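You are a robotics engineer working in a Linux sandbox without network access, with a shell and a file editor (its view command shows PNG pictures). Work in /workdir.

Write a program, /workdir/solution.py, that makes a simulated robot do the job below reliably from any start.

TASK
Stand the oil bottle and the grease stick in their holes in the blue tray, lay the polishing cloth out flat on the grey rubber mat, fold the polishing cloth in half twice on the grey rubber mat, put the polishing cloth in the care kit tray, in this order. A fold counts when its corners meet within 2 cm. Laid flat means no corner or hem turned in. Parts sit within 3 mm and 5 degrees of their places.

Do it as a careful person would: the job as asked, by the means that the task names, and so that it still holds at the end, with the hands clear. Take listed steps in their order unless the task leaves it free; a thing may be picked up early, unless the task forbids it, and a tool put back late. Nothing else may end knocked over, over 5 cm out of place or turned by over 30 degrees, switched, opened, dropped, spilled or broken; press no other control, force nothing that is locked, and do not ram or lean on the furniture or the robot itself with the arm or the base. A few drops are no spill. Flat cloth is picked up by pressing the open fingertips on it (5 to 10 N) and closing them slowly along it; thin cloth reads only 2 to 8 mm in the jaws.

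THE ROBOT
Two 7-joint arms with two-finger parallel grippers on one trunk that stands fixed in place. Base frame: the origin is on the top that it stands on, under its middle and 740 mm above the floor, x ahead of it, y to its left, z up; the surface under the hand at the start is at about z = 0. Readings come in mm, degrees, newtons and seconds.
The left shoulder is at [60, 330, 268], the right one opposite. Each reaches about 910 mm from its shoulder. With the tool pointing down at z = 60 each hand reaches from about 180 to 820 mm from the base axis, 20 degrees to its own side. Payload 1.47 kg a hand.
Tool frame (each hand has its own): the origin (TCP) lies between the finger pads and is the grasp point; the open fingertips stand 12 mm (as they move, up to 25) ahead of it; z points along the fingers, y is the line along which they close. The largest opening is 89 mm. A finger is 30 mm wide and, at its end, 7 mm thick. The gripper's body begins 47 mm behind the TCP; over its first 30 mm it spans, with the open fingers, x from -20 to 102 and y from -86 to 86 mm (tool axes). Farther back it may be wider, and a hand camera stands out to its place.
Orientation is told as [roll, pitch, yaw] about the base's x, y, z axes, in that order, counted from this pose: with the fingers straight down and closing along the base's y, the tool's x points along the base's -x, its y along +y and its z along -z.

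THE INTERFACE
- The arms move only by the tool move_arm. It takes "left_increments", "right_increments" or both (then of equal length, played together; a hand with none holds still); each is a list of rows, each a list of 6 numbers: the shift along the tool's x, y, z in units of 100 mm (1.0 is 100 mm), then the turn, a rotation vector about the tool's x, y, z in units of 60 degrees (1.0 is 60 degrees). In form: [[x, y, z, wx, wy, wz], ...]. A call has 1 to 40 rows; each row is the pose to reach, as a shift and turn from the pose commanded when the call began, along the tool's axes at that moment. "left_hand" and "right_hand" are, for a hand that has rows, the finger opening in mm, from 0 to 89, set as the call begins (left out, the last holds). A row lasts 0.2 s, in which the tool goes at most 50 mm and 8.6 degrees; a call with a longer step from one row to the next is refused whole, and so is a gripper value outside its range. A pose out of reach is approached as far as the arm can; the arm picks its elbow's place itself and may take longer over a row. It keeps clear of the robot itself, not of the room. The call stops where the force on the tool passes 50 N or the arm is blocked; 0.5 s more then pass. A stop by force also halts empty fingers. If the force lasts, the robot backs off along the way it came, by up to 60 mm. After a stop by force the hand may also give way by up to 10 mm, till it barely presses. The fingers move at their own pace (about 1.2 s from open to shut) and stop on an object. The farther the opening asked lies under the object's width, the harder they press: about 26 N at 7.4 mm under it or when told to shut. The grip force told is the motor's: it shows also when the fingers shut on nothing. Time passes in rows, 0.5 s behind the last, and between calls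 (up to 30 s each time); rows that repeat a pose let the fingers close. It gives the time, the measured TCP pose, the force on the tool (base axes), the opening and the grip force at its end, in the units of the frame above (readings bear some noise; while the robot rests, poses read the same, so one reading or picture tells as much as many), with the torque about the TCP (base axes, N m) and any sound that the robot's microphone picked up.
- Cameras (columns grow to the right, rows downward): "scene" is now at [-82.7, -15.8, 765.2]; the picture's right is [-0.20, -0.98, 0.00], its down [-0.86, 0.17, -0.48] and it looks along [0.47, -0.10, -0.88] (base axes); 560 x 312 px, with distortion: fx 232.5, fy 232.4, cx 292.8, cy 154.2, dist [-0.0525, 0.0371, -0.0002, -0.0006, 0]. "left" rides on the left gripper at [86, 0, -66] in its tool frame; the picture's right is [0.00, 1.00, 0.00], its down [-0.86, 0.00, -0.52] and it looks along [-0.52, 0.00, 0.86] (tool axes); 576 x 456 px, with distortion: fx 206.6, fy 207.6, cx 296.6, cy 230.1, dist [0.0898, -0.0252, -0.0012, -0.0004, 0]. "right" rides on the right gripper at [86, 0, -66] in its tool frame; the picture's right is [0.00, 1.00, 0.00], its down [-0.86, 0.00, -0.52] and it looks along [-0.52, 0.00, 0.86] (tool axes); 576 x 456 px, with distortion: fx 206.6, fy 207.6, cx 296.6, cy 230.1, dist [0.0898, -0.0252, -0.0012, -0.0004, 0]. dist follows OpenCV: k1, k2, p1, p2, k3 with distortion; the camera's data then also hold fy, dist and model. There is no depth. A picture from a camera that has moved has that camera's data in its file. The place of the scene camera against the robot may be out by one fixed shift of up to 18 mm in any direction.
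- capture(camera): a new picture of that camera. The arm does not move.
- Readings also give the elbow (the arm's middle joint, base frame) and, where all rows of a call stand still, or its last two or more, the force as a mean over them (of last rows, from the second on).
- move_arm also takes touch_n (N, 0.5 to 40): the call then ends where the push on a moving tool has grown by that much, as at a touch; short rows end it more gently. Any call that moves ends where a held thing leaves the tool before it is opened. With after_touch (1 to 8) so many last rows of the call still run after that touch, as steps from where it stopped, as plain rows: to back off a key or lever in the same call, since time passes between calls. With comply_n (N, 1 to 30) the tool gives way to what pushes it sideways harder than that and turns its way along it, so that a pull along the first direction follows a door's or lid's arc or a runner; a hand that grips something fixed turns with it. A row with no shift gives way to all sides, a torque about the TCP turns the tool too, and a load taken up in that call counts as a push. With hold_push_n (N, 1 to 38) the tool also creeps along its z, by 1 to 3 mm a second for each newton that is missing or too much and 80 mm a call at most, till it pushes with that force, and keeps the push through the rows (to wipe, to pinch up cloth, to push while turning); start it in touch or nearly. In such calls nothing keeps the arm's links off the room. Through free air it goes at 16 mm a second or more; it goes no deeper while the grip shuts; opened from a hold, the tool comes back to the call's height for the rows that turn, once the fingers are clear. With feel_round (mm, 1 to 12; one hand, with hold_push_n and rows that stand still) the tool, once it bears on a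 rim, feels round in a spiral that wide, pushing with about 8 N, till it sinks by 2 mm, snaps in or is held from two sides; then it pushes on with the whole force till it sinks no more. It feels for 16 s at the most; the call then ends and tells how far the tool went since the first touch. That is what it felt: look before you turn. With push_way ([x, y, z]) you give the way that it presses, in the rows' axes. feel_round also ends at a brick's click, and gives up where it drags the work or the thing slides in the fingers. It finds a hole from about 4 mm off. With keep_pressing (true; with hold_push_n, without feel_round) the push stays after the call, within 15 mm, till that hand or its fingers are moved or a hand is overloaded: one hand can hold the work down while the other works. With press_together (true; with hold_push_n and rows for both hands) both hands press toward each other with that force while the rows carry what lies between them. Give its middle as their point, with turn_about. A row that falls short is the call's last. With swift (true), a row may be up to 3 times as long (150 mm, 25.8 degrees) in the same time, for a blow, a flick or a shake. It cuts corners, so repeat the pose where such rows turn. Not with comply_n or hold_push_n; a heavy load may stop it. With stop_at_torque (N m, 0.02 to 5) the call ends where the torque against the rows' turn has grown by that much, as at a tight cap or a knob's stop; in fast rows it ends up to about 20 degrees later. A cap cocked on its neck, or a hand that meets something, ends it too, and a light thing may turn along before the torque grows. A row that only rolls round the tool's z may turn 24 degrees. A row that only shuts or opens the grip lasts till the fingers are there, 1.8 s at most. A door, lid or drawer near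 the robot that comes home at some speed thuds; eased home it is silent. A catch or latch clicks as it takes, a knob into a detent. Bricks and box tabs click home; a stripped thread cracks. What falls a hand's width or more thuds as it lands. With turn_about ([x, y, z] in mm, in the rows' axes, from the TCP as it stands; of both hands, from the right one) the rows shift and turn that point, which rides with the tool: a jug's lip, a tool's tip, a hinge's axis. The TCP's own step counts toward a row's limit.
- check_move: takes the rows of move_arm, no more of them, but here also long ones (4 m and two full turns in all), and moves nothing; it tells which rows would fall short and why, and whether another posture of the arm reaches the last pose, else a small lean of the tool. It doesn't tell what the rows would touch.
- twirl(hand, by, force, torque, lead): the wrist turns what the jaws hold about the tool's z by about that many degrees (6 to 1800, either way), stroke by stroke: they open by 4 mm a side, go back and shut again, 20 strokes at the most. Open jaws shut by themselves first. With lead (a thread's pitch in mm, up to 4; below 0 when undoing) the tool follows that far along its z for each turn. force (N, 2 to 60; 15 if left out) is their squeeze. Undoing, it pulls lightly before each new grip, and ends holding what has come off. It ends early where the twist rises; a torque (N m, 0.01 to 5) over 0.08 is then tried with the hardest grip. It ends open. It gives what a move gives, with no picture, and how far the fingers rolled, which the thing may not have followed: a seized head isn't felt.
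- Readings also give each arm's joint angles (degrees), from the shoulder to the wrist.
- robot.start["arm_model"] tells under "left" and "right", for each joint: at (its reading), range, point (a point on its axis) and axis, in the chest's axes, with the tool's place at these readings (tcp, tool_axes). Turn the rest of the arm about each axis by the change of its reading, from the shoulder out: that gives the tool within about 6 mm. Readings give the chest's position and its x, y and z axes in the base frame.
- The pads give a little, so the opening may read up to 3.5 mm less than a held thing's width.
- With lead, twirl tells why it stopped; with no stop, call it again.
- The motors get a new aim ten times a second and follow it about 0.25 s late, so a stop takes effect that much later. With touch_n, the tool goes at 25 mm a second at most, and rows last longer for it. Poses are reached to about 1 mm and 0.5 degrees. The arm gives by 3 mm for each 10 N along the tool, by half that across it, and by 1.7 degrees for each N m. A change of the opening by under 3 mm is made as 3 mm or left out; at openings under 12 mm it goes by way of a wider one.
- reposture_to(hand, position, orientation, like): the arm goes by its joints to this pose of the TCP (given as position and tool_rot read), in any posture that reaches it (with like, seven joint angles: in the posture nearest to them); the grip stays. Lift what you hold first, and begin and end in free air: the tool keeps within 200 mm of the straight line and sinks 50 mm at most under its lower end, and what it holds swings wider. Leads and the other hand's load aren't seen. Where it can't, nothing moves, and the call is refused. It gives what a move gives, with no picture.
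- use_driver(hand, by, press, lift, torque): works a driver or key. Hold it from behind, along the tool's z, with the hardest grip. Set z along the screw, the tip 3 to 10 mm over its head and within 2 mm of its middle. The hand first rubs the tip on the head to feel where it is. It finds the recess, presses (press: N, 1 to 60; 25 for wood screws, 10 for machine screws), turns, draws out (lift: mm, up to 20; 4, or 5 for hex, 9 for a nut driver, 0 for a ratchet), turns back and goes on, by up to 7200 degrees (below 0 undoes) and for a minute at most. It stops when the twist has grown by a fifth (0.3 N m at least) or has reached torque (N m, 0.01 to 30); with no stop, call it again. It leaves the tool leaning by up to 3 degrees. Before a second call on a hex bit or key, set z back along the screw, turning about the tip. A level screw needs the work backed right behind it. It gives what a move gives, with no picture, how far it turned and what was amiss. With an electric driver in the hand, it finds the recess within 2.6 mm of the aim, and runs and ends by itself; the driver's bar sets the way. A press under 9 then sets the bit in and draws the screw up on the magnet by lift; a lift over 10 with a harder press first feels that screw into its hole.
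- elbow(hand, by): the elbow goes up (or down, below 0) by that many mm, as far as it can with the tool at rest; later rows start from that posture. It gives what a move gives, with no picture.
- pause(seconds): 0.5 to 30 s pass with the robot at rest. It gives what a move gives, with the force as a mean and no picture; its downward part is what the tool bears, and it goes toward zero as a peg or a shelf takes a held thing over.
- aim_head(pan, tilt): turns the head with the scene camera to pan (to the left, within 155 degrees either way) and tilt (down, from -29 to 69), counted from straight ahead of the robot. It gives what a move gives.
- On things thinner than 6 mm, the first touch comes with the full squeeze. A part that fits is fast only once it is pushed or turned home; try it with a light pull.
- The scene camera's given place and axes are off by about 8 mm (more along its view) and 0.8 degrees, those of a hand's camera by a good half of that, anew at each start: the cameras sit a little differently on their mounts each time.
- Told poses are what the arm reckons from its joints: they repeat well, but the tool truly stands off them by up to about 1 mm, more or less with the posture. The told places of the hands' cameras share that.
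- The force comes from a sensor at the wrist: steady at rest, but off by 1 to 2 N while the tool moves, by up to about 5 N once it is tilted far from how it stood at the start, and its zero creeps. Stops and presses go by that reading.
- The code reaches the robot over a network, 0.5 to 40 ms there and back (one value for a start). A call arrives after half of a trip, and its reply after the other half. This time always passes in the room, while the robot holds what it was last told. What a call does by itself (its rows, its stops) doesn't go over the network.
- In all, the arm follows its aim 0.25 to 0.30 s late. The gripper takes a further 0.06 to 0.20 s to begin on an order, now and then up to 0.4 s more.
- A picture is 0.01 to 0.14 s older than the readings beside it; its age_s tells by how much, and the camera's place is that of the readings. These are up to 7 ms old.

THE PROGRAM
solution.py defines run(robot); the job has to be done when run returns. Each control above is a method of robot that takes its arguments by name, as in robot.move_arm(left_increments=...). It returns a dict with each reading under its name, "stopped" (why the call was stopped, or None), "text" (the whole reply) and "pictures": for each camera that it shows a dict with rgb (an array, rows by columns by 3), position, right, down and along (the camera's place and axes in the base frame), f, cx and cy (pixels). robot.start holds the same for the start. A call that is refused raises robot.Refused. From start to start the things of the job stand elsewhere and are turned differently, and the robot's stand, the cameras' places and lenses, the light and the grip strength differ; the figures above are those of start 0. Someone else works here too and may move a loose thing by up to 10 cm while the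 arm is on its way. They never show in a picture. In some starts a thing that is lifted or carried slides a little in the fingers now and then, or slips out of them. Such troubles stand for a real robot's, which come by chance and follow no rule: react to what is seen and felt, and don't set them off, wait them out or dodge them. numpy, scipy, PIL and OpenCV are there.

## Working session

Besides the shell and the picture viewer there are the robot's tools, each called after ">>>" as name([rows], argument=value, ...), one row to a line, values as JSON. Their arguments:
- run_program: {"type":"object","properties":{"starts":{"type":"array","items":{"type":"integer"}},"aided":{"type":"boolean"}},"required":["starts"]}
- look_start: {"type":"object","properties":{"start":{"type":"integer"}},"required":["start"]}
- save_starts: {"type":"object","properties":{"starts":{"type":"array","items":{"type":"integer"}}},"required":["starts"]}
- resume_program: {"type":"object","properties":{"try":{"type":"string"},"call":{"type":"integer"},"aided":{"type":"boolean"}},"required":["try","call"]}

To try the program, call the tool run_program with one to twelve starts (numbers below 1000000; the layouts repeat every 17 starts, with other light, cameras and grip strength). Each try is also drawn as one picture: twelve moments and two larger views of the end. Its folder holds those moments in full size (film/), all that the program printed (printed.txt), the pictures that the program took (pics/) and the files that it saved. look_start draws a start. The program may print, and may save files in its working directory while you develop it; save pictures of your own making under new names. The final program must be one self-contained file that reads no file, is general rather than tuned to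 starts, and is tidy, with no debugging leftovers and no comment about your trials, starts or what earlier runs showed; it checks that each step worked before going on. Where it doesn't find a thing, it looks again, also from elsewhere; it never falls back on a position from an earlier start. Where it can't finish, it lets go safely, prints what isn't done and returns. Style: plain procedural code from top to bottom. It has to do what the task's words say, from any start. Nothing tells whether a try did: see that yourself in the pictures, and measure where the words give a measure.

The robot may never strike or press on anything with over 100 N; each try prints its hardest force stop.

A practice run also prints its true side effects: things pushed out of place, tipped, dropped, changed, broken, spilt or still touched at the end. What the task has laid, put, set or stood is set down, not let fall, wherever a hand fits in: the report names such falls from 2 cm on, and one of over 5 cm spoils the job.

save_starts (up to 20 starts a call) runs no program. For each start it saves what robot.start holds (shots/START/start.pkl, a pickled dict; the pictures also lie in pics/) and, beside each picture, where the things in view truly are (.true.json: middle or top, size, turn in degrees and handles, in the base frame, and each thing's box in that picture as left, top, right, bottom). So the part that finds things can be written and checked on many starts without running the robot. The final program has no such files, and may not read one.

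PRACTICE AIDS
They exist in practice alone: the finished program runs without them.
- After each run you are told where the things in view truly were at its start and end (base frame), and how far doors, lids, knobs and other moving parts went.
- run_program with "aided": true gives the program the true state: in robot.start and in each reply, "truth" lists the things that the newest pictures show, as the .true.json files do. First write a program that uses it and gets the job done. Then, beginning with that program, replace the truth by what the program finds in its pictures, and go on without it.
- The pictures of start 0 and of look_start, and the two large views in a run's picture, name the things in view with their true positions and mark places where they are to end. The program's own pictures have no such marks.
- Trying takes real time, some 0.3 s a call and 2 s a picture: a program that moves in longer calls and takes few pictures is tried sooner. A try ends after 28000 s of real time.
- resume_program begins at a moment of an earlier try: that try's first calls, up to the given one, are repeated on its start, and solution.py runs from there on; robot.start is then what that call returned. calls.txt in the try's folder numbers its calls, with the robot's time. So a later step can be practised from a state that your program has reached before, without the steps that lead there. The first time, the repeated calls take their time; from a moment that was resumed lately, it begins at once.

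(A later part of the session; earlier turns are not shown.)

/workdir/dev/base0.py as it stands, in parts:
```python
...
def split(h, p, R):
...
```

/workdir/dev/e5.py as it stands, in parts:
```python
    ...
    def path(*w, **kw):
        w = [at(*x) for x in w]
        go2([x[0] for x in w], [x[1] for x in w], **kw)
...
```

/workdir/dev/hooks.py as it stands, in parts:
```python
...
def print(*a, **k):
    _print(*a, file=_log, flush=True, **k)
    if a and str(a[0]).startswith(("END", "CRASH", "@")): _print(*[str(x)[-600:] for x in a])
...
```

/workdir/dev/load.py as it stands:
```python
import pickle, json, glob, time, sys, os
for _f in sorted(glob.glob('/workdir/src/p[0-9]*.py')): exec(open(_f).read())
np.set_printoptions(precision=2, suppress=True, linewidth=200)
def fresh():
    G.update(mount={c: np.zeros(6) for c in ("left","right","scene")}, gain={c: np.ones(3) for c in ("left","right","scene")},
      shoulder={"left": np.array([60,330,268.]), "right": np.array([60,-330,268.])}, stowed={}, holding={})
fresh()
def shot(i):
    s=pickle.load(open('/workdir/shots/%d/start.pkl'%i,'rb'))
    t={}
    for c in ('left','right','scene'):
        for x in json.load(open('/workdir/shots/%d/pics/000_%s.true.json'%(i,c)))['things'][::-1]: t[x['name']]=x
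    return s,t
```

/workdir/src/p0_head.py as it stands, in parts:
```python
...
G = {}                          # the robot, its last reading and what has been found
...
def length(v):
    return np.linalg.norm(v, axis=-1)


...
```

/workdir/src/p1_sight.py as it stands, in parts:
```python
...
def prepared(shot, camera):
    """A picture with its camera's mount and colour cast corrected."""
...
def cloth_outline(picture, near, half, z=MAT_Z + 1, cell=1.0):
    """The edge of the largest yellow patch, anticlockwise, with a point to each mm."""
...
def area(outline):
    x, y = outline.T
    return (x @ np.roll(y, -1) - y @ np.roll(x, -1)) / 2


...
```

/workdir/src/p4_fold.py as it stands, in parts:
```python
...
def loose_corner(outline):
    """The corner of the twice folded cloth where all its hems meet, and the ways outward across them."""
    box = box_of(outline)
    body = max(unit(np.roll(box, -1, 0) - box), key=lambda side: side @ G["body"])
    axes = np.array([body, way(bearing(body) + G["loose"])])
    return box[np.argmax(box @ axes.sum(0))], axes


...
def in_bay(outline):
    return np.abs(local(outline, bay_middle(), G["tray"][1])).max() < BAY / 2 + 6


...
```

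```bash
cd /workdir; cat src/p1_sight.py
```

```text
# ---------------------------------------------------------------- pictures

def camera_frame(picture, mount):
    axes = picture["told_axes"]
    return picture["told_place"] + axes @ mount[:3], axes @ turn(mount[3:])


def prepared(shot, camera):
    """A picture with its camera's mount and colour cast corrected."""
    picture = dict(shot, camera=camera, told_place=np.array(shot["position"], float),
                   told_axes=np.c_[shot["right"], shot["down"], shot["along"]])
    picture["place"], picture["axes"] = camera_frame(picture, G["mount"][camera])
    picture["rgb"] = shot["rgb"].astype(np.float32) * G["gain"][camera].astype(np.float32)
    k1, k2, _, _, k3 = shot["dist"]
    r2 = np.arange(1, 6, 0.05)
    picture["widest"] = r2[np.argmax(np.r_[1 + 3 * k1 * r2 + 5 * k2 * r2 ** 2 + 7 * k3 * r2 ** 3, 0][1:] < 0.2)]
    return picture


def capture(camera):
    return prepared(G["robot"].capture(camera=camera)["pictures"][camera], camera)


def project(picture, points):
    x, y, z = np.moveaxis((points - picture["place"]) @ picture["axes"], -1, 0)
    x, y = x / np.maximum(z, 1e-3), y / np.maximum(z, 1e-3)
    k1, k2, p1, p2, k3 = picture["dist"]
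    seen = x * x + y * y < picture["widest"]
    r2 = np.minimum(x * x + y * y, picture["widest"])
    radial = 1 + r2 * (k1 + r2 * (k2 + r2 * k3))
    column = picture["f"] * (x * radial + 2 * p1 * x * y + p2 * (r2 + 2 * x * x)) + picture["cx"]
    row = picture["fy"] * (y * radial + p1 * (r2 + 2 * y * y) + 2 * p2 * x * y) + picture["cy"]
    return np.where(seen, [row, column], -1e4)


def ramp(value, low, high):
    return np.clip((value - low) / (high - low), 0, 1)


def layer(picture, name):
    """How much each pixel has of a colour, 0 to 1, or its plain brightness."""
    if name not in picture:
        r, g, b = np.moveaxis(cv2.GaussianBlur(picture["rgb"], (0, 0), 0.6), -1, 0)
        total = r + g + b + 30
        plain = ramp((np.maximum(np.maximum(r, g), b) - np.minimum(np.minimum(r, g), b)) / total, 0.11, 0.07)
        picture.update(
            seen=np.ones_like(r), light=(r + g + b) / 3, redness=r,
            green=ramp((g - r) / total, 0.07, 0.12) * ramp((b - g) / total, 0.06, 0.03),
            grey=plain * ramp(g, 65, 85) * ramp(g, 215, 185),
            white=plain * ramp(g, 80, 120),
            black=ramp(g - r, 22, 12) * ramp(b - r, 25, 15) * ramp(np.maximum(r, g), 115, 85),
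            red=ramp((r - g) / total, 0.12, 0.34),
            yellow=ramp((g - b) / total, 0.06, 0.19) * ramp((r - g) / total, 0.24, 0.17) * ramp(r - g, -12, 2),
            blue=ramp((b - r) / total, 0.25, 0.33) * ramp((g - r) / total, 0.10, 0.15) * ramp(b - g, 5, 20),
            sky=ramp((b - g) / total, 0.02, 0.06) * ramp(b, 55, 90)
            * ramp((b - r) / total, 0.06, 0.10) * ramp((b - r) / total, 0.33, 0.26))
    return picture[name]


def colour(picture, name, points):
    return map_coordinates(layer(picture, name), project(picture, points), order=1)


def grid(middle, half, cell):
    steps = np.arange(-half, half + cell / 2, cell)
    return np.stack(np.meshgrid(middle[0] + steps, middle[1] + steps, indexing="ij"), -1)


def look_down(hand, target, height, turned=None):
    """Take a picture with the hand's camera from above a place."""
    if turned is None:
        now = yaw_and_lean(hand, *pose_of(hand))[0]
        turned = np.clip(wrist_turn(hand, target, now), 30, 330)
        turned = min(turned + np.arange(-180, 181, 30), key=lambda t: abs(t - turned) / 30 + 99 * (not 30 <= t <= 330)
                     + view_cost(hand, target, height, azimuth(hand, target) + SIDE[hand] * t))
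    yaw = azimuth(hand, target) + SIDE[hand] * turned
    travel({hand: tip_pose(hand, view_tip(target, height, yaw), yaw)}, grip=89, exact=False)
    return capture(hand)


def view_tip(target, height, yaw):
    return at(target[:2] + (70 - 0.4 * height) * way(yaw), height)


def view_cost(hand, target, height, yaw):
    tip = view_tip(target, height, yaw)
    hindrance = sum(max(260 - length(tip[:2] - 50 * way(yaw) - pose_of(h)[0][:2]), 0) for h in G["holding"])
    return strain(hand, tip) / 3 + yaw_cost(hand, [tip], [yaw]) + hindrance / 5


def survey():
    travel({})
    G["survey"] = capture("scene")
    return G["survey"]


def search_pictures(hands, first=None):
    """Pictures for a search: where the thing was last, from the head, then from all over the table."""
    if first is not None:
        yield look_down(min(hands, key=lambda hand: strain(hand, at(first, 280))), first, 280)
    yield survey()
    for angle, hand in itertools.product((-10, -45, 30), hands):
        yield look_down(hand, G["shoulder"][hand][:2] + 400 * way(SIDE[hand] * angle), 300)
    yield look_down("left", G["shoulder"]["left"][:2] + 620 * way(-5), 280)


def best_rectangle(picture, middle, half, z, size, bands, cell, angles):
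    """The rectangle that best shows each colour in its band, which is counted outward from the edge."""
    ground = grid(middle, half, cell)
    maps = [colour(picture, name, at(ground, z)).astype(np.float32) for name, _, _ in bands]
    stamp = grid((0, 0), cell * np.ceil((length(size) / 2 + 30) / cell), cell)
    best = (-1, None, None)
    for angle in angles:
        outside = (np.abs(local(stamp, (0, 0), angle)) - np.divide(size, 2)).max(-1)
        score = 0
        for image, (_, inner, outer) in zip(maps, bands):
            band = ramp(outside, inner - cell / 2, inner + cell / 2) * ramp(outside, outer + cell / 2, outer - cell / 2)
            score += cv2.filter2D(image, -1, np.float32(band / band.sum()), borderType=cv2.BORDER_CONSTANT)
        if score.max() / len(bands) > best[0]:
            best = (score.max() / len(bands), ground.reshape(-1, 2)[score.argmax()], float(angle))
    return best


# ---------------------------------------------------------------- the mat, and the cameras' mounts

def rough_mat(picture, middle, half):
    bands = [("grey", -400, -6), ("grey", -22, -6), ("green", 4, 16)]
    return best_rectangle(picture, middle, half, MAT_Z, MAT_SIZE, bands, 5, range(0, 180, 2))


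def mat_edges(picture, middle, angle):
    """Sight lines, in camera axes, to points on the mat's edges, and the side each belongs to."""
    across = np.arange(-18, 18.1, 0.25)
    points, sides = [], []
    for side in range(4):
        out, along = way(angle + 90 * side), way(angle + 90 * side + 90)
        for s in np.linspace(-0.46, 0.46, 40) * MAT_SIZE[1 - side % 2]:
            line = at(middle + s * along + np.outer(MAT_SIZE[side % 2] / 2 + across, out), MAT_Z)
            pixels = project(picture, line).T
            pixel = np.clip(36 / max(length(pixels[-1] - pixels[0]), 1e-3) / 0.25, 2, 14)
            slope = gaussian_filter1d(colour(picture, "redness", line), 0.7 * pixel, order=1)
            k = int(np.argmin(slope))
            inside, outside = k - int(3 * pixel), k + int(3 * pixel)
            if inside < 0 or outside >= len(line) or colour(picture, "seen", line).min() < 1:
                continue
            if colour(picture, "grey", line[[inside]]) > 0.8 and colour(picture, "green", line[[outside]]) > 0.8:
                points.append(line[k])
                sides.append(side)
    return unit((np.reshape(points, (-1, 3)) - picture["place"]) @ picture["axes"]), np.array(sides, int)


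def fit_mat(pictures, middle, angle):
    """Fit the mat's place and the cameras' mounts together to the edges in several pictures."""
    cameras = sorted({picture["camera"] for picture in pictures})

    def mount(x, camera):
        return x[3 + 6 * cameras.index(camera):][:6]

    def misses(x):
        out = [mount(x, camera) / np.repeat([25, 1.5] if camera == "scene" else [6, 0.7], 3) for camera in cameras]
        for picture, (rays, sides) in zip(pictures, edges):
            place, axes = camera_frame(picture, mount(x, picture["camera"]))
            rays = rays @ axes.T
            distance = (MAT_Z - place[2]) / rays[:, 2]
            hit = place[:2] + distance[:, None] * rays[:, :2]
            off = ((hit - x[:2]) * way(x[2] + 90 * sides).T).sum(1) - np.take(MAT_SIZE, sides % 2) / 2
            out.append(off * -rays[:, 2] * picture["f"] / distance / 0.5)
        return np.concatenate(out)

    x = np.r_[middle, angle, np.concatenate([G["mount"][camera] for camera in cameras])]
    for _ in range(3):
        for picture in pictures:
            picture["place"], picture["axes"] = camera_frame(picture, mount(x, picture["camera"]))
        edges = [mat_edges(picture, x[:2], x[2]) for picture in pictures]
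        x = least_squares(misses, x, loss="soft_l1").x
    if sum(len(sides) for _, sides in edges) < 50 * len(cameras) or np.median(np.abs(misses(x))) > 1:
        raise RuntimeError("the mat's edges were not seen well")
    G["mount"].update({camera: mount(x, camera) for camera in cameras})
    G["mat"] = (x[:2], x[2])


def balance(picture, middle):
    """Take the mat's grey as the camera's measure of colour."""
    spots = at(grid(middle, 150, 15).reshape(-1, 2), MAT_Z)
    pixels = project(picture, spots[colour(picture, "grey", spots) > 0.8]).round().astype(int)
    if pixels.shape[1] > 20:
        G["gain"][picture["camera"]] *= np.array([130, 135, 140]) / np.median(picture["rgb"][tuple(pixels)], 0)


def find_mat():
    for first in search_pictures(HANDS):
        score, first_middle, angle = rough_mat(first, (400, 100), 650)
        if score > 0.62:
            break
    else:
        raise RuntimeError("the mat was not found")
    pictures, middle = [], first_middle
    for hand in ("right", "left"):
        pictures.append(look_down(hand, middle, 310, 130))
        _, middle, angle = rough_mat(pictures[-1], middle, 330)
        balance(pictures[-1], middle)
        corners = [middle + a * 150 * way(angle) + b * 130 * way(angle + 90) for a in (-1, 1) for b in (-1, 1)]
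        corners.sort(key=lambda corner: abs(length(corner - G["shoulder"][hand][:2]) - 460))
        pictures += [look_down(hand, corners[0], 210, 40), look_down(hand, corners[1], 130, 220)]
    if first["camera"] == "scene":
        balance(first, first_middle)
        G["mount"]["scene"][:3] += first["told_axes"].T @ at(middle - first_middle, 0)
        pictures.append(first)
    fit_mat(pictures, middle, angle)


# ---------------------------------------------------------------- the tray

def fit_hole(picture, near, radius, reach):
    """The best round rim of this radius near a place, dark inside: its contrast and its middle."""
    spokes = way(np.arange(0, 360, 7.5)).T
    for half, cell in ((reach, 1.5), (1.5, 0.25)):
        middles = grid(near, half, cell).reshape(-1, 1, 2)
        inner, outer = (colour(picture, "light", at(middles + r * spokes, STRIP_Z)) for r in (radius - 1.2, radius + 2))
        contrast = np.sqrt(np.clip((outer - inner) / (outer + 5), 0, 0.6)).mean(1)
        contrast *= colour(picture, "black", at(middles + (radius + 3) * spokes, STRIP_Z)).mean(1) > 0.6
        near = middles[contrast.argmax(), 0]
    return contrast.max(), near


def fit_tray(picture, near):
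    """The tray's middle and the direction from its hole strip to its bay, or None."""
    bands = [("blue", -5, 0), ("green", 4, 14)]
    _, middle, angle = best_rectangle(picture, near, 330, TRAY_Z, TRAY_SIZE, bands, 4, range(0, 180, 3))
    score, middle, angle = best_rectangle(picture, middle, 210, TRAY_Z, TRAY_SIZE, bands, 1.5, angle + np.arange(-3, 3.1))
    strip = grid((0, 0), 20, 5).reshape(-1, 2) * (1, 5)
    ends = [at(middle - (STRIP_OFFSET + strip[:, :1]) * way(a) + strip[:, 1:] * way(a + 90), STRIP_Z)
            for a in (angle + 90, angle - 90)]
    dark = [colour(picture, "black", end).mean() for end in ends]
    return (middle, angle + (90, -90)[np.argmax(dark)]) if score > 0.5 and max(dark) > 0.25 else None


def tell_holes(picture, middle, angle):
    """Which end of the strip has which part's hole, told by their sizes, or None."""
    def contrasts(ends):
        return [fit_hole(picture, middle - STRIP_OFFSET * way(angle) + end * HOLE_OFFSET * way(angle + 90),
                         part["hole"], 9)[0] for end, part in zip(ends, PARTS.values())]
    ends = max(((1, -1), (-1, 1)), key=lambda ends: sum(contrasts(ends)))
    return dict(zip(PARTS, ends)) if min(contrasts(ends)) > 0.3 else None


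def find_tray():
    bands = [("blue", -400, -5), ("green", 8, 25)]
    for picture in search_pictures(["left"], G["tray"] and G["tray"][0]):
        score, near, _ = best_rectangle(picture, G["shoulder"]["left"][:2] + (250, 0), 620, TRAY_Z / 2, TRAY_SIZE,
                                        bands, 6, range(0, 180, 6))
        if score > 0.45:
            if picture["camera"] == "scene" or length(picture["place"][:2] - near) > 200:
                picture = look_down("left", near, 280)
            tray = fit_tray(picture, near)
            G["hole end"] = G["hole end"] or tray and tell_holes(picture, *tray)
            if tray and G["hole end"]:
                G["tray"], G["tray picture"] = tray, picture
                G["stowed"] = {name: hole_of(name) for name in G["stowed"]}
                return
    raise RuntimeError("the tray was not found")


def hole_of(name):
    middle, angle = G["tray"]
    return middle - STRIP_OFFSET * way(angle) + G["hole end"][name] * HOLE_OFFSET * way(angle + 90)


# ---------------------------------------------------------------- finding the bottle and the stick

def ground_height(points):
    height = np.where(beyond_mat(points) < 0, MAT_Z, 0.0)
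    if G["tray"]:
        on_strip = local(points, *G["tray"])[..., 0] < -STRIP_OFFSET + 30
        height = np.where(beyond_tray(points) < 0, np.where(on_strip, STRIP_Z, TRAY_FLOOR), height)
    return height


def part_match(picture, part, foot, axis, lowest=0):
    """Draw the part over the picture: how well its colours agree, and how much table shows round it."""
    across = unit(np.cross(axis, (0.1, 0.2, 1.0)))
    spokes = way(np.arange(0, 360, 15)).T @ [across, np.cross(axis, across)]
    level = (picture["place"] - foot) @ axis
    rings = sorted((ring for ring in part["outline"] if ring[2] > lowest), key=lambda ring: -abs(ring[0] + ring[2] - 2 * level))
    hulls = project(picture, np.array([np.r_[foot + max(z0, lowest) * axis + r0 * spokes, foot + z1 * axis + r1 * spokes]
                                       for z0, r0, z1, r1, _ in rings])).transpose(1, 2, 0)
    low, high = np.floor(hulls.min((0, 1))).astype(int), np.ceil(hulls.max((0, 1))).astype(int)
    margin = 3 + (high - low).min() // 4
    if (low < -margin).any() or (high >= np.add(picture["rgb"].shape[:2], margin)).any() or (high - low).max() > 330:
        return 0, 0
    low, high = np.maximum(low - margin, 0), np.minimum(high + margin, picture["rgb"].shape[:2])
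    box = np.s_[low[0]:high[0], low[1]:high[1]]
    drawing = np.zeros((*(3 * (high - low)), 3), np.uint8)
    for hull, ring in zip(hulls, rings):
        corners = np.int32(((hull - low)[:, ::-1] * 3 + 1) * 16)
        cv2.fillConvexPoly(drawing, cv2.convexHull(corners), [255 * (c == ring[4]) for c in part["colours"]], shift=4)
    drawing = cv2.GaussianBlur(cv2.resize(drawing, tuple((high - low)[::-1]), interpolation=cv2.INTER_AREA) / 255, (0, 0), 0.7)
    whole = drawing.sum(-1)
    around = (1 - whole) / (1 - whole).sum()
    agreement = []
    for k, name in enumerate(part["colours"]):
        drawn, shown = drawing[..., k], layer(picture, name)[box]
        if name in ("white", "black"):
            # These two count outside the drawing only where the ground has little of them.
            shown = shown * np.maximum(np.minimum(2 * whole, 1), 1 - 4 * (shown * around).sum())
        slack = 0.02 * whole.sum() + 4
        agreement.append((2 * (drawn * shown).sum() + slack) / ((drawn ** 2).sum() + (shown ** 2).sum() + slack))
    table = np.max([layer(picture, name)[box] for name in ("green", "grey", "blue")], 0)
    return np.prod(agreement) ** (1 / len(agreement)), (table * around).sum()


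def part_pose(part, x):
    """A foot and an axis: of a part standing at x, y, or lying there toward a third number's bearing."""
    if len(x) == 2:
        return at(x, ground_height(x)), UP
    axis = at(way(x[2]), 0)
    return at(x[:2], ground_height(x[:2]) + part["width"] / 2) - part["key height"] * axis, axis


def climb(quality, x):
    """The best quality near a first guess, and where it is."""
    simplex = np.vstack([x, x + np.diag([3, 3, 8][:len(x)])])
    result = minimize(lambda x: -quality(x), x, method="Nelder-Mead",
                      options=dict(initial_simplex=simplex, xatol=0.1, fatol=0.01))
    return -result.fun, result.x


def fit_upright(picture, name, foot, lowest=0):
    """An upright part whose foot is at a known height: its quality of match and its place."""
    return climb(lambda x: part_match(picture, PARTS[name], at(x, foot[2]), UP, lowest)[0], foot[:2])


def sightings(picture, name, near=(400, 50), reach=700):
    """What may be the part, standing or lying, best first: each its quality of match, foot and axis."""
    part = PARTS[name]
    spots = grid(near, reach, 3)
    reachable = (spots[..., 0] > 30) & (np.minimum(*(length(spots - G["shoulder"][hand][:2]) for hand in HANDS)) < 820)
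    found = []
    for lying in (False, True):
        height = part["width"] / 2 if lying else part["key height"]
        mask = reachable & (colour(picture, part["colours"][0], at(spots, ground_height(spots) + height)) > 0.5)
        _, _, stats, middles = cv2.connectedComponentsWithStats(np.uint8(mask))
        for middle in middles[(stats[:, 4] > 8) & (stats[:, 4] < 700)]:
            spot = spots[0, 0] + 3 * middle[::-1]
            tries = [np.r_[spot, angle] for angle in range(0, 360, 20)] if lying else [spot]
            x = max(tries, key=lambda x: part_match(picture, part, *part_pose(part, x))[0])
            agreement, table = part_match(picture, part, *part_pose(part, x))
            if agreement > 0.3 and table > 0.3:
                quality, x = climb(lambda x: part_match(picture, part, *part_pose(part, x))[0] - 0.03 * lying, x)
                # The tray's blue floor dulls the match.
                found.append((quality + 0.08 * (ground_height(x[:2]) == TRAY_FLOOR), *part_pose(part, x)))
    return sorted(found, key=lambda sighting: -sighting[0]) + [(0, None, None)]


def nearer_hand(place):
    return min(HANDS, key=lambda hand: strain(hand, at(place, 100)) + length(place[:2] - G["shoulder"][hand][:2]) / 10)


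def look_aslant(hand, place):
    """A picture that shows the side of what stands at a place. From above, a black cap looks like a hole."""
    return look_down(hand, place[:2] + 100 * way(azimuth(hand, place) - SIDE[hand] * 30), 190, 150)


def find_part(name):
    """A part's foot and axis. What is not seen plainly gets a closer look."""
    looked_at = []
    for picture in search_pictures(("right", "left")):
        for quality, foot, axis in sightings(picture, name)[:3]:
            if 0.45 < quality < 0.88 and all(length(foot - place) > 60 for place in looked_at):
                looked_at.append(foot)
                quality, foot, axis = sightings(look_aslant(nearer_hand(foot), foot), name, foot[:2], 130)[0]
            if quality >= 0.86:
                return foot, axis
    raise RuntimeError("the %s was not found" % name)


# ---------------------------------------------------------------- the cloth's outline

def cloth_outline(picture, near, half, z=MAT_Z + 1, cell=1.0):
    """The edge of the largest yellow patch, anticlockwise, with a point to each mm."""
    ground = grid(near, half, cell)
    yellow = cv2.GaussianBlur(colour(picture, "yellow", at(ground, z)), (0, 0), 0.8) > 0.5
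    contours = cv2.findContours(np.uint8(yellow), cv2.RETR_EXTERNAL, cv2.CHAIN_APPROX_NONE)[0]
    contour = max(contours, key=cv2.contourArea, default=None)
    if contour is None or cv2.contourArea(contour) * cell ** 2 < 4000:
        return None
    points = ground[0, 0] + cell * contour[:, 0, ::-1]
    points = gaussian_filter1d(points[::1 if area(points) > 0 else -1], 1.5, axis=0, mode="wrap")
    run = np.r_[0, np.cumsum(length(np.roll(points, -1, 0) - points))]
    return np.stack([np.interp(np.arange(0, run[-1]), run, np.r_[x, x[0]]) for x in points.T], 1)


def area(outline):
    x, y = outline.T
    return (x @ np.roll(y, -1) - y @ np.roll(x, -1)) / 2


def box_of(outline):
    """The corners, anticlockwise, of the smallest rectangle round an outline."""
    box = cv2.boxPoints(cv2.minAreaRect(np.float32(outline))).astype(float)
    return box[::1 if area(box) > 0 else -1]


def inward_of(outline, reach=12):
    along = unit(np.roll(outline, -reach, 0) - np.roll(outline, reach, 0))
    return along[:, ::-1] * (-1, 1)


def bends(outline):
    """How sharply the outline turns at each point; above zero at a tip."""
    before, after = outline - np.roll(outline, 30, 0), np.roll(outline, -30, 0) - outline
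    return gaussian_filter1d(wrap(bearing(after.T) - bearing(before.T)), 2, mode="wrap")


def tips_of(picture, outline):
    """The outline's tips that are in plain view, in order. A tip's fault is how unlike a flat corner it looks."""
    outside = at(outline - 7 * inward_of(outline, 4), MAT_Z)
    free = sum(colour(picture, name, outside) for name in ("green", "grey"))
    bend = bends(outline)
    tips = []
    for k in np.flatnonzero((bend > 35) & (bend == maximum_filter1d(bend, 41, mode="wrap"))):
        runs = [(k + sign * np.arange(10, 60)) % len(outline) for sign in (1, -1)]
        if min(free[run].mean() for run in runs) > 0.5:
            (_, along_a), (_, along_b) = lines = [line_through(outline[run]) for run in runs]
            blunt = length(meeting(*lines) - outline[k])
            tips.append({"index": k, "place": meeting(*lines) if blunt < 15 else outline[k], "inward": unit(along_a + along_b),
                         "fault": blunt + 2 * max(waviness(outline[run]) for run in runs) + 20 * abs(along_a @ along_b)})
    return tips


def line_through(points):
    along = np.linalg.svd(points - points.mean(0), full_matrices=False)[2][0]
    return points.mean(0), along * np.sign(along @ (points[-1] - points[0]))


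def meeting(first, second):
    (a, along_a), (b, along_b) = first, second
    return a + np.linalg.lstsq(np.c_[along_a, -along_b], b - a, rcond=None)[0][0] * along_a


def waviness(points):
    middle, along = line_through(points)
    return np.abs(local(points, middle, bearing(along))[:, 1]).max()


def sides_of(corners):
    return length(np.roll(corners, -1, 0) - corners)


def corners_of(outline):
    """Where the four straight sides of an outline meet, whatever its own corners do; None if it has no such sides."""
    box = box_of(outline)
    if area(outline) < 0.85 * area(box):
        return None
    runs = []
    for a, b in zip(box, np.roll(box, -1, 0)):
        along, depth = local(outline, a, bearing(b - a)).T
        runs.append(outline[(np.abs(along / length(b - a) - 0.5) < 0.36) & (depth < 50)])
    if min(map(len, runs)) < 50 or max(map(waviness, runs)) > 9:
        return None
    return np.array([meeting(line_through(runs[k - 1]), line_through(runs[k])) for k in range(4)])


def corner_seen(picture, corner, inward):
    """Where the hems at a corner would meet, and by how much the cloth differs from a flat corner there."""
    outline, axes = cloth_outline(picture, corner, 140), bearing(inward) - 45
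    points = local(np.empty((0, 2)) if outline is None else outline, corner, axes)
    hems = [points[(np.abs(points[:, 1 - k] - 58) < 16) & (np.abs(points[:, k]) < 22), k] for k in (0, 1)]
    if min(map(len, hems)) < 20:
        raise RuntimeError("the cloth is no longer where it was")
    offset = np.array([np.median(hem) for hem in hems])
    near = points[length(points - offset) < 70] - offset
    depth, aside = local(near, (0, 0), 45).T
    blunt = np.ptp(aside[depth < depth.min() + 6]) - 14
    fault = max(length(near[depth.argmin()]), blunt, np.abs(near[near.max(1) < 42].min(1)).max(initial=0))
    return corner + offset @ [way(axes), way(axes + 90)], fault


def tip_near(picture, guess, inward, reach):
    """The cloth's tip nearest to a guess that points much the same way, or None."""
    outline = cloth_outline(picture, guess, reach + 110)
    tips = [] if outline is None else tips_of(picture, outline)
    places = [tip["place"] for tip in tips if length(tip["place"] - guess) < reach and tip["inward"] @ inward > 0.4]
    return min(places, key=lambda place: length(place - guess), default=None)


def look_at_cloth(hand, near, height=320):
    picture = look_down(hand, near, height)
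    return picture, cloth_outline(picture, near, 420)


def find_cloth():
    """A picture from above the cloth's middle, and its outline there."""
    rough = (cloth_outline(picture, (380, 50), 650, 10, 3) for picture in search_pictures(HANDS))
    for near in itertools.chain([G["cloth"]], (None if o is None else box_of(o).mean(0) for o in rough)):
        for _ in range(0 if near is None else 3):
            picture, outline = look_at_cloth(nearer_hand(near), near)
            if outline is None:
                break
            G["cloth"] = box_of(outline).mean(0)
            if length(G["cloth"] - near) < 40:
                return picture, outline
            near = G["cloth"]
    raise RuntimeError("the cloth was not found")
```

```bash
cd /workdir; ls runs/089_start37 | head; ls runs/089_start37/*.pkl runs/089_start37/*/*.pkl 2>/dev/null | wc -l; ls runs/089_start37/ | grep -c pkl; grep "^#\|^Trouble\|PIC.*find_cloth\|^>> \(lay_flat\|stretch\|plan_lay\|stroke\|set_free\|trail_out\|drag_out\)" runs/089_start37/log.txt | sed 's/(cpu.*//' | cut -c1-200 | tail -75; cat dev/tv2.py
```

```text
calls.txt
film
film.png
log.txt
pics
printed.txt
solution.py
v001_s_survey-find_mat-worked.pkl
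v002_r_find_mat-worked.pkl
v003_r_find_mat-worked.pkl
71
71
# FLAT? none t276 C [[442,62,4],[450,329,15],[160,386,7],[158,204,5]] top 45 open 0.70
>> drag_out (left) -> [297.2  70.6] 
>> stretch () -> 339.32 
>> trail_out (339.32) -> ([254.8 -39.6], [0.8 0.6]) 
>> stretch () -> 276.64 
>> stretch () -> 276.44 
>> lay_flat (-1.00, 276.44) -> None 
# shaken t387 C [[460,366,6],[169,356,22],[126,30,4],[445,50,4]] top 27 open 0.94
  PIC v037_l_look_at_cloth-find_cloth-pull_
#c <19,17,15,10,9>
#c P18/5=0.95
  PIC v038_l_look_at_cloth-find_cloth-pull_
#c <18,15,11>
# FLAT? none t416 C [[460,366,6],[168,357,21],[126,32,4],[445,50,4]] top 27 open 0.95
>> stretch () -> 284.48 
>> lay_flat (-1, 284.48) -> None 
# relaid t461 C [[460,379,11],[183,334,4],[124,41,4],[442,66,4]] top 22 open 0.96
  PIC v041_l_look_at_cloth-find_cloth-pull_
#c <31,27,11,10>
#c P12/5=0.96
  PIC v042_l_look_at_cloth-find_cloth-pull_
#c <29,24,12>
# FLAT? none t490 C [[460,379,11],[183,339,4],[124,42,4],[442,66,4]] top 20 open 0.96
>> stretch () -> 273.35 
>> lay_flat (-1, 273.35) -> None 
# relaid t534 C [[463,359,10],[172,346,4],[117,28,4],[432,53,4]] top 21 open 0.97
  PIC v045_l_look_at_cloth-find_cloth-pull_
#c <14,10>
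# FLAT? none t542 C [[463,359,10],[172,346,4],[117,28,4],[432,53,4]] top 21 open 0.97
>> stretch () -> 257.46 
>> lay_flat (-1, 257.46) -> None 
# relaid t589 C [[449,353,8],[165,336,12],[110,15,4],[418,50,6]] top 26 open 0.93
  PIC v048_l_look_at_cloth-find_cloth-pull_
#c <22,19,17,14,11,7>
Trouble: the fingertips met nothing to press on
  PIC v049_l_look_at_cloth-find_cloth-pull_
#c <28,18,17,15,15,14>
# FLAT? none t622 C [[447,352,8],[167,335,16],[111,14,4],[418,50,6]] top 31 open 0.91
>> drag_out (left) -> [297.2  70.6] 
>> stretch () -> 369.12 
>> trail_out (369.12) -> ([254.8 -39.6], [0.8 0.6]) 
>> stretch () -> 300.80 
>> stretch () -> 294.36 
>> lay_flat (-1.00, 294.36) -> None 
# shaken t731 C [[147,390,4],[479,411,4],[440,84,4],[218,103,20]] top 45 open 0.84
  PIC v055_l_look_at_cloth-find_cloth-pull_
  PIC v056_l_look_at_cloth-find_cloth-pull_
#c <50,46,45,35,25,19,16,8,5>
#c P25/47=0.86
  PIC v057_l_look_at_cloth-find_cloth-pull_
#c <44,43,28,21,20,15,13,9,8>
#c P6/22=0.88
  PIC v058_l_look_at_cloth-find_cloth-pull_
#c <44,44,29,20,11,10,8>
#c P7/15=0.88
  PIC v059_l_look_at_cloth-find_cloth-pull_
#c <39,36,31,27,19,13,12,6>
# FLAT? none t802 C [[156,381,4],[482,400,4],[453,71,4],[222,83,21]] top 27 open 0.88
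Trouble: the right hand lost its hold
  PIC v062_l_look_at_cloth-find_cloth-pull_
  PIC v063_l_look_at_cloth-find_cloth-pull_
#c <>
# FLAT? none t842 C [[284,221,10],[365,201,37],[446,82,4],[397,155,11]] top 52 open 0.23
>> drag_out (left) -> [297.2  70.6] 
>> stretch () -> 391.72 
>> trail_out (391.72) -> ([254.8 -39.6], [0.8 0.6]) 
>> stretch () -> 231.56 
>> trail_out (231.56) -> ([174.8   0.4], [0.9 0.3]) 
>> stretch () -> 285.86 
>> stretch () -> 248.66 
>> lay_flat (-1.00, 248.66) -> None 
# shaken t992 C [[196,323,8],[134,111,12],[456,85,8],[413,350,24]] top 44 open 0.63
  PIC v071_l_look_at_cloth-find_cloth-pull_
#c <>
# FLAT? none t1000 C [[196,323,8],[134,111,12],[456,85,8],[413,350,24]] top 44 open 0.63
# tv2.py cols half cell files... -> tmp/a.png top views about the true cloth centre (x up, y left)
exec(open('/workdir/dev/load.py').read())
def view(f,half,cell,mid=None,z=4):
    d=pickle.load(open(f,'rb')); G.update(d['G']); pic=prepared(d['pic'],d['cam'])
    t=[x for x in d['truth'] or [] if x['name']=='polishing cloth']
    t=t[0] if t else d['all'].get('polishing cloth')
    if mid is None: mid=t['centre'][:2] if t and half>150 else d['reading'][d['cam']+'_position'][:2] if t else G['cloth']
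    ground=grid(mid,half,cell); rc=project(pic,at(ground,z))
    im=np.stack([map_coordinates(pic['rgb'][...,k],rc,order=1) for k in (2,1,0)],-1).clip(0,255).astype(np.uint8).copy()
    for k,c in enumerate(t['own_corners'] if t else []):
        cv2.circle(im,tuple(np.int32(np.round((np.array(c[:2])-ground[0,0])/cell))[::-1].tolist()),4,[(0,0,255),(255,0,0),(255,0,255),(0,0,0)][k],1,cv2.LINE_AA)
    im=im[::-1,::-1].copy()
    lab=f.split('/')[-2].replace('_start',':')+' '+os.path.basename(f)[1:6]+' '+os.path.basename(f)[7:-4].replace('look_at_cloth-','')[:14]
    cv2.putText(im,lab,(3,12),0,0.4,(0,0,0),3);cv2.putText(im,lab,(3,12),0,0.4,(255,255,255),1)
    return im
def sheet(ims,cols):
    while len(ims)%cols: ims.append(np.zeros_like(ims[0]))
    cv2.imwrite('/workdir/tmp/a.png',np.vstack([np.hstack(ims[k:k+cols]) for k in range(0,len(ims),cols)]))
if __name__=='__main__' and len(sys.argv)>4:
    sheet([view(f,float(sys.argv[2]),float(sys.argv[3])) for f in sys.argv[4:]],int(sys.argv[1]))
```

```bash
cd /workdir; python3 dev/tv2.py 4 260 1.5 runs/089_start37/v0{37,38,41,42,45,48,56,59}_*.pkl
```

```text
(no output)
```

View /workdir/tmp/a.png

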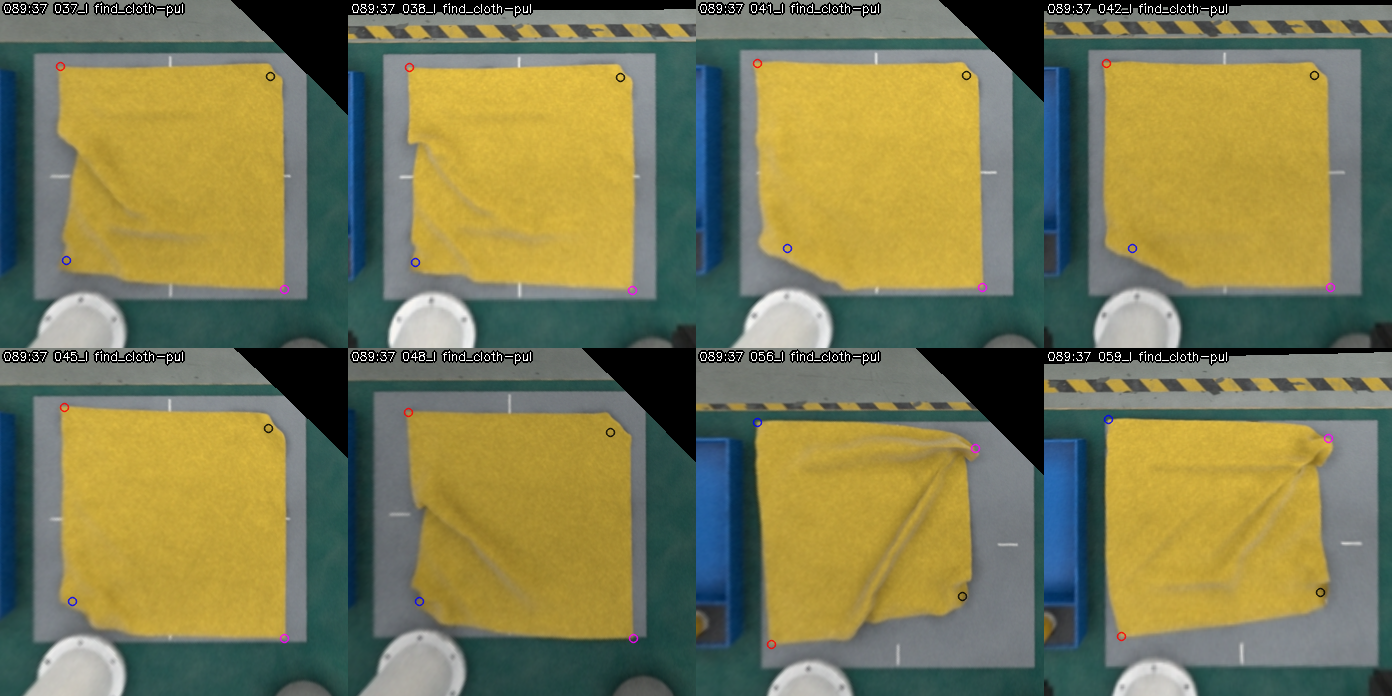

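```bash
cd /workdir; cat dev/load.py; cat dev/w1.py; ls runs/089_start44 | grep -i "stow_cl\|top_layer\|bottom" ; grep -n "PIC\|STOWED\|DRAWN" runs/089_start44/log.txt | grep -A4 "DRAWN" | cut -c1-150; grep -c "DRAWN" runs/088_start*/log.txt runs/087_start*/log.txt
```

```text
import pickle, json, glob, time, sys, os
for _f in sorted(glob.glob('/workdir/src/p[0-9]*.py')): exec(open(_f).read())
np.set_printoptions(precision=2, suppress=True, linewidth=200)
def fresh():
    G.update(mount={c: np.zeros(6) for c in ("left","right","scene")}, gain={c: np.ones(3) for c in ("left","right","scene")},
      shoulder={"left": np.array([60,330,268.]), "right": np.array([60,-330,268.])}, stowed={}, holding={})
fresh()
def shot(i):
    s=pickle.load(open('/workdir/shots/%d/start.pkl'%i,'rb'))
    t={}
    for c in ('left','right','scene'):
        for x in json.load(open('/workdir/shots/%d/pics/000_%s.true.json'%(i,c)))['things'][::-1]: t[x['name']]=x
    return s,t
exec(open('/workdir/dev/load.py').read())
import re
np.set_printoptions(precision=0)
rows=[]
for folder in sorted(glob.glob('/workdir/runs/08[78]_start*')):
    L=open(folder+'/log.txt').read().split('\n')
    order=None
    for i,l in enumerate(L):
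        if l.startswith('# FOLD2'):
            o=np.array(re.findall(r'\( *(-?\d+) +(-?\d+) z *(\d+)\)',l),float); c=np.array(eval(re.search(r'C (\[\[.*?\]\])',l).group(1)),float)
            dm=lambda p: length(p[:,None]-p[None])
            order=list(min(itertools.permutations(range(4)),key=lambda k:np.abs(dm(c[list(k)])-dm(o)).sum()+np.abs(c[list(k),2]-o[:,2]).sum()))
        if l.startswith('# FLAT') or l.startswith('# TOP'): order=None
        m=re.match(r'  PIC (v\d+_\w_look_at_cloth\S+)',l)
        if m and order:
            d=pickle.load(open(folder+'/'+m.group(1)+'.pkl','rb')); G.update(d['G']); pic=prepared(d['pic'],d['cam'])
            t=[x for x in d['truth'] or [] if x['name']=='polishing cloth']
            if not t: continue
            c=np.array(t[0]['own_corners'])[order]
            out=cloth_outline(pic,t[0]['centre'][:2],200,8)
            box=box_of(out); k=length(box-c[:,:2].mean(0)).argmin()
            ax=unit(np.array([box[k]-box[k-1],box[k]-box[(k+1)%4]]))
            if abs(ax[1]@G['body'])>abs(ax[0]@G['body']): ax=ax[::-1]
            p=out@ax.T; q=c[:,:2]@ax.T; top=q.max(0)
            x0=np.median(p[(p[:,0]<top[0]-120)&(abs(p[:,1]-top[1]+30)<15),0]); y0=np.median(p[(p[:,1]<top[1]-120)&(abs(p[:,0]-top[0]+30)<15),1])
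            print(folder[-12:],m.group(1)[:6],'bay' if in_bay(out) else 'mat','x',q[:,0]-x0,'sum14 %.0f sum23 %.0f'%(q[0,0]+q[3,0]-2*x0,q[1,0]+q[2,0]-2*x0),'  y',q[:,1]-y0,'sum12 %.0f sum34 %.0f'%(q[0,1]+q[1,1]-2*y0,q[2,1]+q[3,1]-2*y0),'max %.0f'%max(length(a-b) for a in c for b in c))
v049_l_close_look-top_layer_lag-top_l.pkl
v050_l_close_look-bottom_layer_lag-bo.pkl
v051_r_close_look-bottom_layer_lag-bo.pkl
v052_l_close_look-top_layer_lag-top_l.pkl
v053_l_find_tray-stow_cloth.pkl
v056_l_find_tray-stow_cloth.pkl
v058_l_close_look-top_layer_lag-top_l.pkl
v083_l_close_look-top_layer_lag-top_l.pkl
v084_l_close_look-bottom_layer_lag-bo.pkl
v085_r_close_look-bottom_layer_lag-bo.pkl
v086_l_close_look-top_layer_lag-top_l.pkl
v087_l_find_tray-stow_cloth.pkl
v090_l_find_tray-stow_cloth.pkl
v092_l_close_look-top_layer_lag-top_l.pkl
417:# DRAWN 56 (-15   5 z 5) (  4   2 z 6) ( 11  -7 z 9) (  3  -3 z15) max 29 t560 C [[659,230,6],[670,245,5],[663,227,15],[660,218,9]] top 26 open 0.
420:  PIC v056_l_find_tray-stow_cloth
423:  PIC v057_l_look_at_cloth-find_cloth-stow_
425:  PIC v058_l_close_look-top_layer_lag-top_l
427:# STOWED (-15   5 z 5) (  4   2 z 6) ( 11  -7 z 9) (  3  -3 z15) max 29 t566 C [[659,230,6],[670,245,5],[663,227,15],[660,218,9]] top 26 open 0.27
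--
774:# DRAWN 59 ( -7  -2 z 5) (  2  -3 z11) (  5   5 z11) (  3  -1 z14) max 15 t1005 C [[660,209,11],[668,205,11],[673,212,5],[666,206,14]] top 35 open
777:  PIC v090_l_find_tray-stow_cloth
780:  PIC v091_l_look_at_cloth-find_cloth-stow_
782:  PIC v092_l_close_look-top_layer_lag-top_l
784:# STOWED ( -7  -2 z 5) (  2  -3 z11) (  5   5 z11) (  3  -1 z14) max 15 t1010 C [[660,209,11],[668,205,11],[673,212,5],[666,206,14]] top 35 open 0
runs/088_start120/log.txt:1
runs/088_start121/log.txt:1
runs/088_start122/log.txt:0
runs/088_start123/log.txt:1
runs/088_start124/log.txt:1
runs/088_start125/log.txt:1
runs/088_start126/log.txt:1
runs/088_start127/log.txt:1
runs/088_start128/log.txt:1
runs/088_start129/log.txt:1
runs/088_start130/log.txt:1
runs/088_start131/log.txt:1
runs/087_start100/log.txt:1
runs/087_start101/log.txt:1
runs/087_start102/log.txt:0
runs/087_start103/log.txt:0
runs/087_start104/log.txt:1
runs/087_start106/log.txt:0
runs/087_start107/log.txt:1
runs/087_start108/log.txt:0
runs/087_start109/log.txt:0
runs/087_start110/log.txt:1
runs/087_start111/log.txt:1
runs/087_start112/log.txt:0
```

```bash
cd /workdir; cat > dev/w2.py <<'EOF'
# in-tray states: outline widths near the loose corner against the true layer offsets
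exec(open('/workdir/dev/load.py').read())
import re
np.set_printoptions(precision=0)
def states(pattern):
    for folder in sorted(glob.glob('/workdir/runs/'+pattern)):
        L=open(folder+'/log.txt').read().split('\n'); order=None
        for l in L:
            if l.startswith('# FOLD2'):
                o=np.array(re.findall(r'\( *(-?\d+) +(-?\d+) z *(\d+)\)',l),float); c=np.array(eval(re.search(r'C (\[\[.*?\]\])',l).group(1)),float)
                dm=lambda p: length(p[:,None]-p[None])
                order=list(min(itertools.permutations(range(4)),key=lambda k:np.abs(dm(c[list(k)])-dm(o)).sum()+np.abs(c[list(k),2]-o[:,2]).sum()))
            if l.startswith('# FLAT') or l.startswith('# TOP'): order=None
            m=re.match(r'  PIC (v\d+_\w_look_at_cloth\S+)',l)
            if m and order:
                d=pickle.load(open(folder+'/'+m.group(1)+'.pkl','rb')); G.update(d['G']); pic=prepared(d['pic'],d['cam'])
                t=[x for x in d['truth'] or [] if x['name']=='polishing cloth']
                if t: yield folder+'/'+m.group(1)+'.pkl', pic, t[0], np.array(t[0]['own_corners'])[order]
if __name__=='__main__':
  for f,pic,t,c in states(sys.argv[1]):
    out=cloth_outline(pic,t['centre'][:2],200,9)
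    if in_bay(out)!=(sys.argv[2]=='bay') or 'loose' not in G: continue
    corner,ax=loose_corner(out)
    p=(out-corner)@ax.T; q=(c[:,:2]-corner)@ax.T
    res=[]
    for k in (0,1):
        near=(p[:,1-k]<-15)&(p[:,1-k]>-60)
        res.append(np.median(p[near&(p[:,k]>-50),k])-np.median(p[near&(p[:,k]<-120),k]))
    full=np.ptp(p,axis=0)
    print(f.split('/')[-2][:3],f.split('/')[-2][9:].ljust(3),os.path.basename(f)[:4],'W',np.array(res),'box',full,'area %.3f'%(area(out)/330**2),' x',q[:,0]-q[:,0].max(),' y',q[:,1]-q[:,1].max(),'z',c[:,2],'max %.0f'%max(length(a-b) for a in c for b in c),'2D %.0f'%max(length(a[:2]-b[:2]) for a in c for b in c))
EOF
python3 dev/w2.py '08[789]_start*' bay
```

```text
Traceback (most recent call last):
  File "/workdir/dev/w2.py", line 23, in <module>
    corner,ax=loose_corner(out)
              ~~~~~~~~~~~~^^^^^
  File "<string>", line 215, in loose_corner
TypeError: unsupported operand type(s) for +: 'float' and 'NoneType'
```

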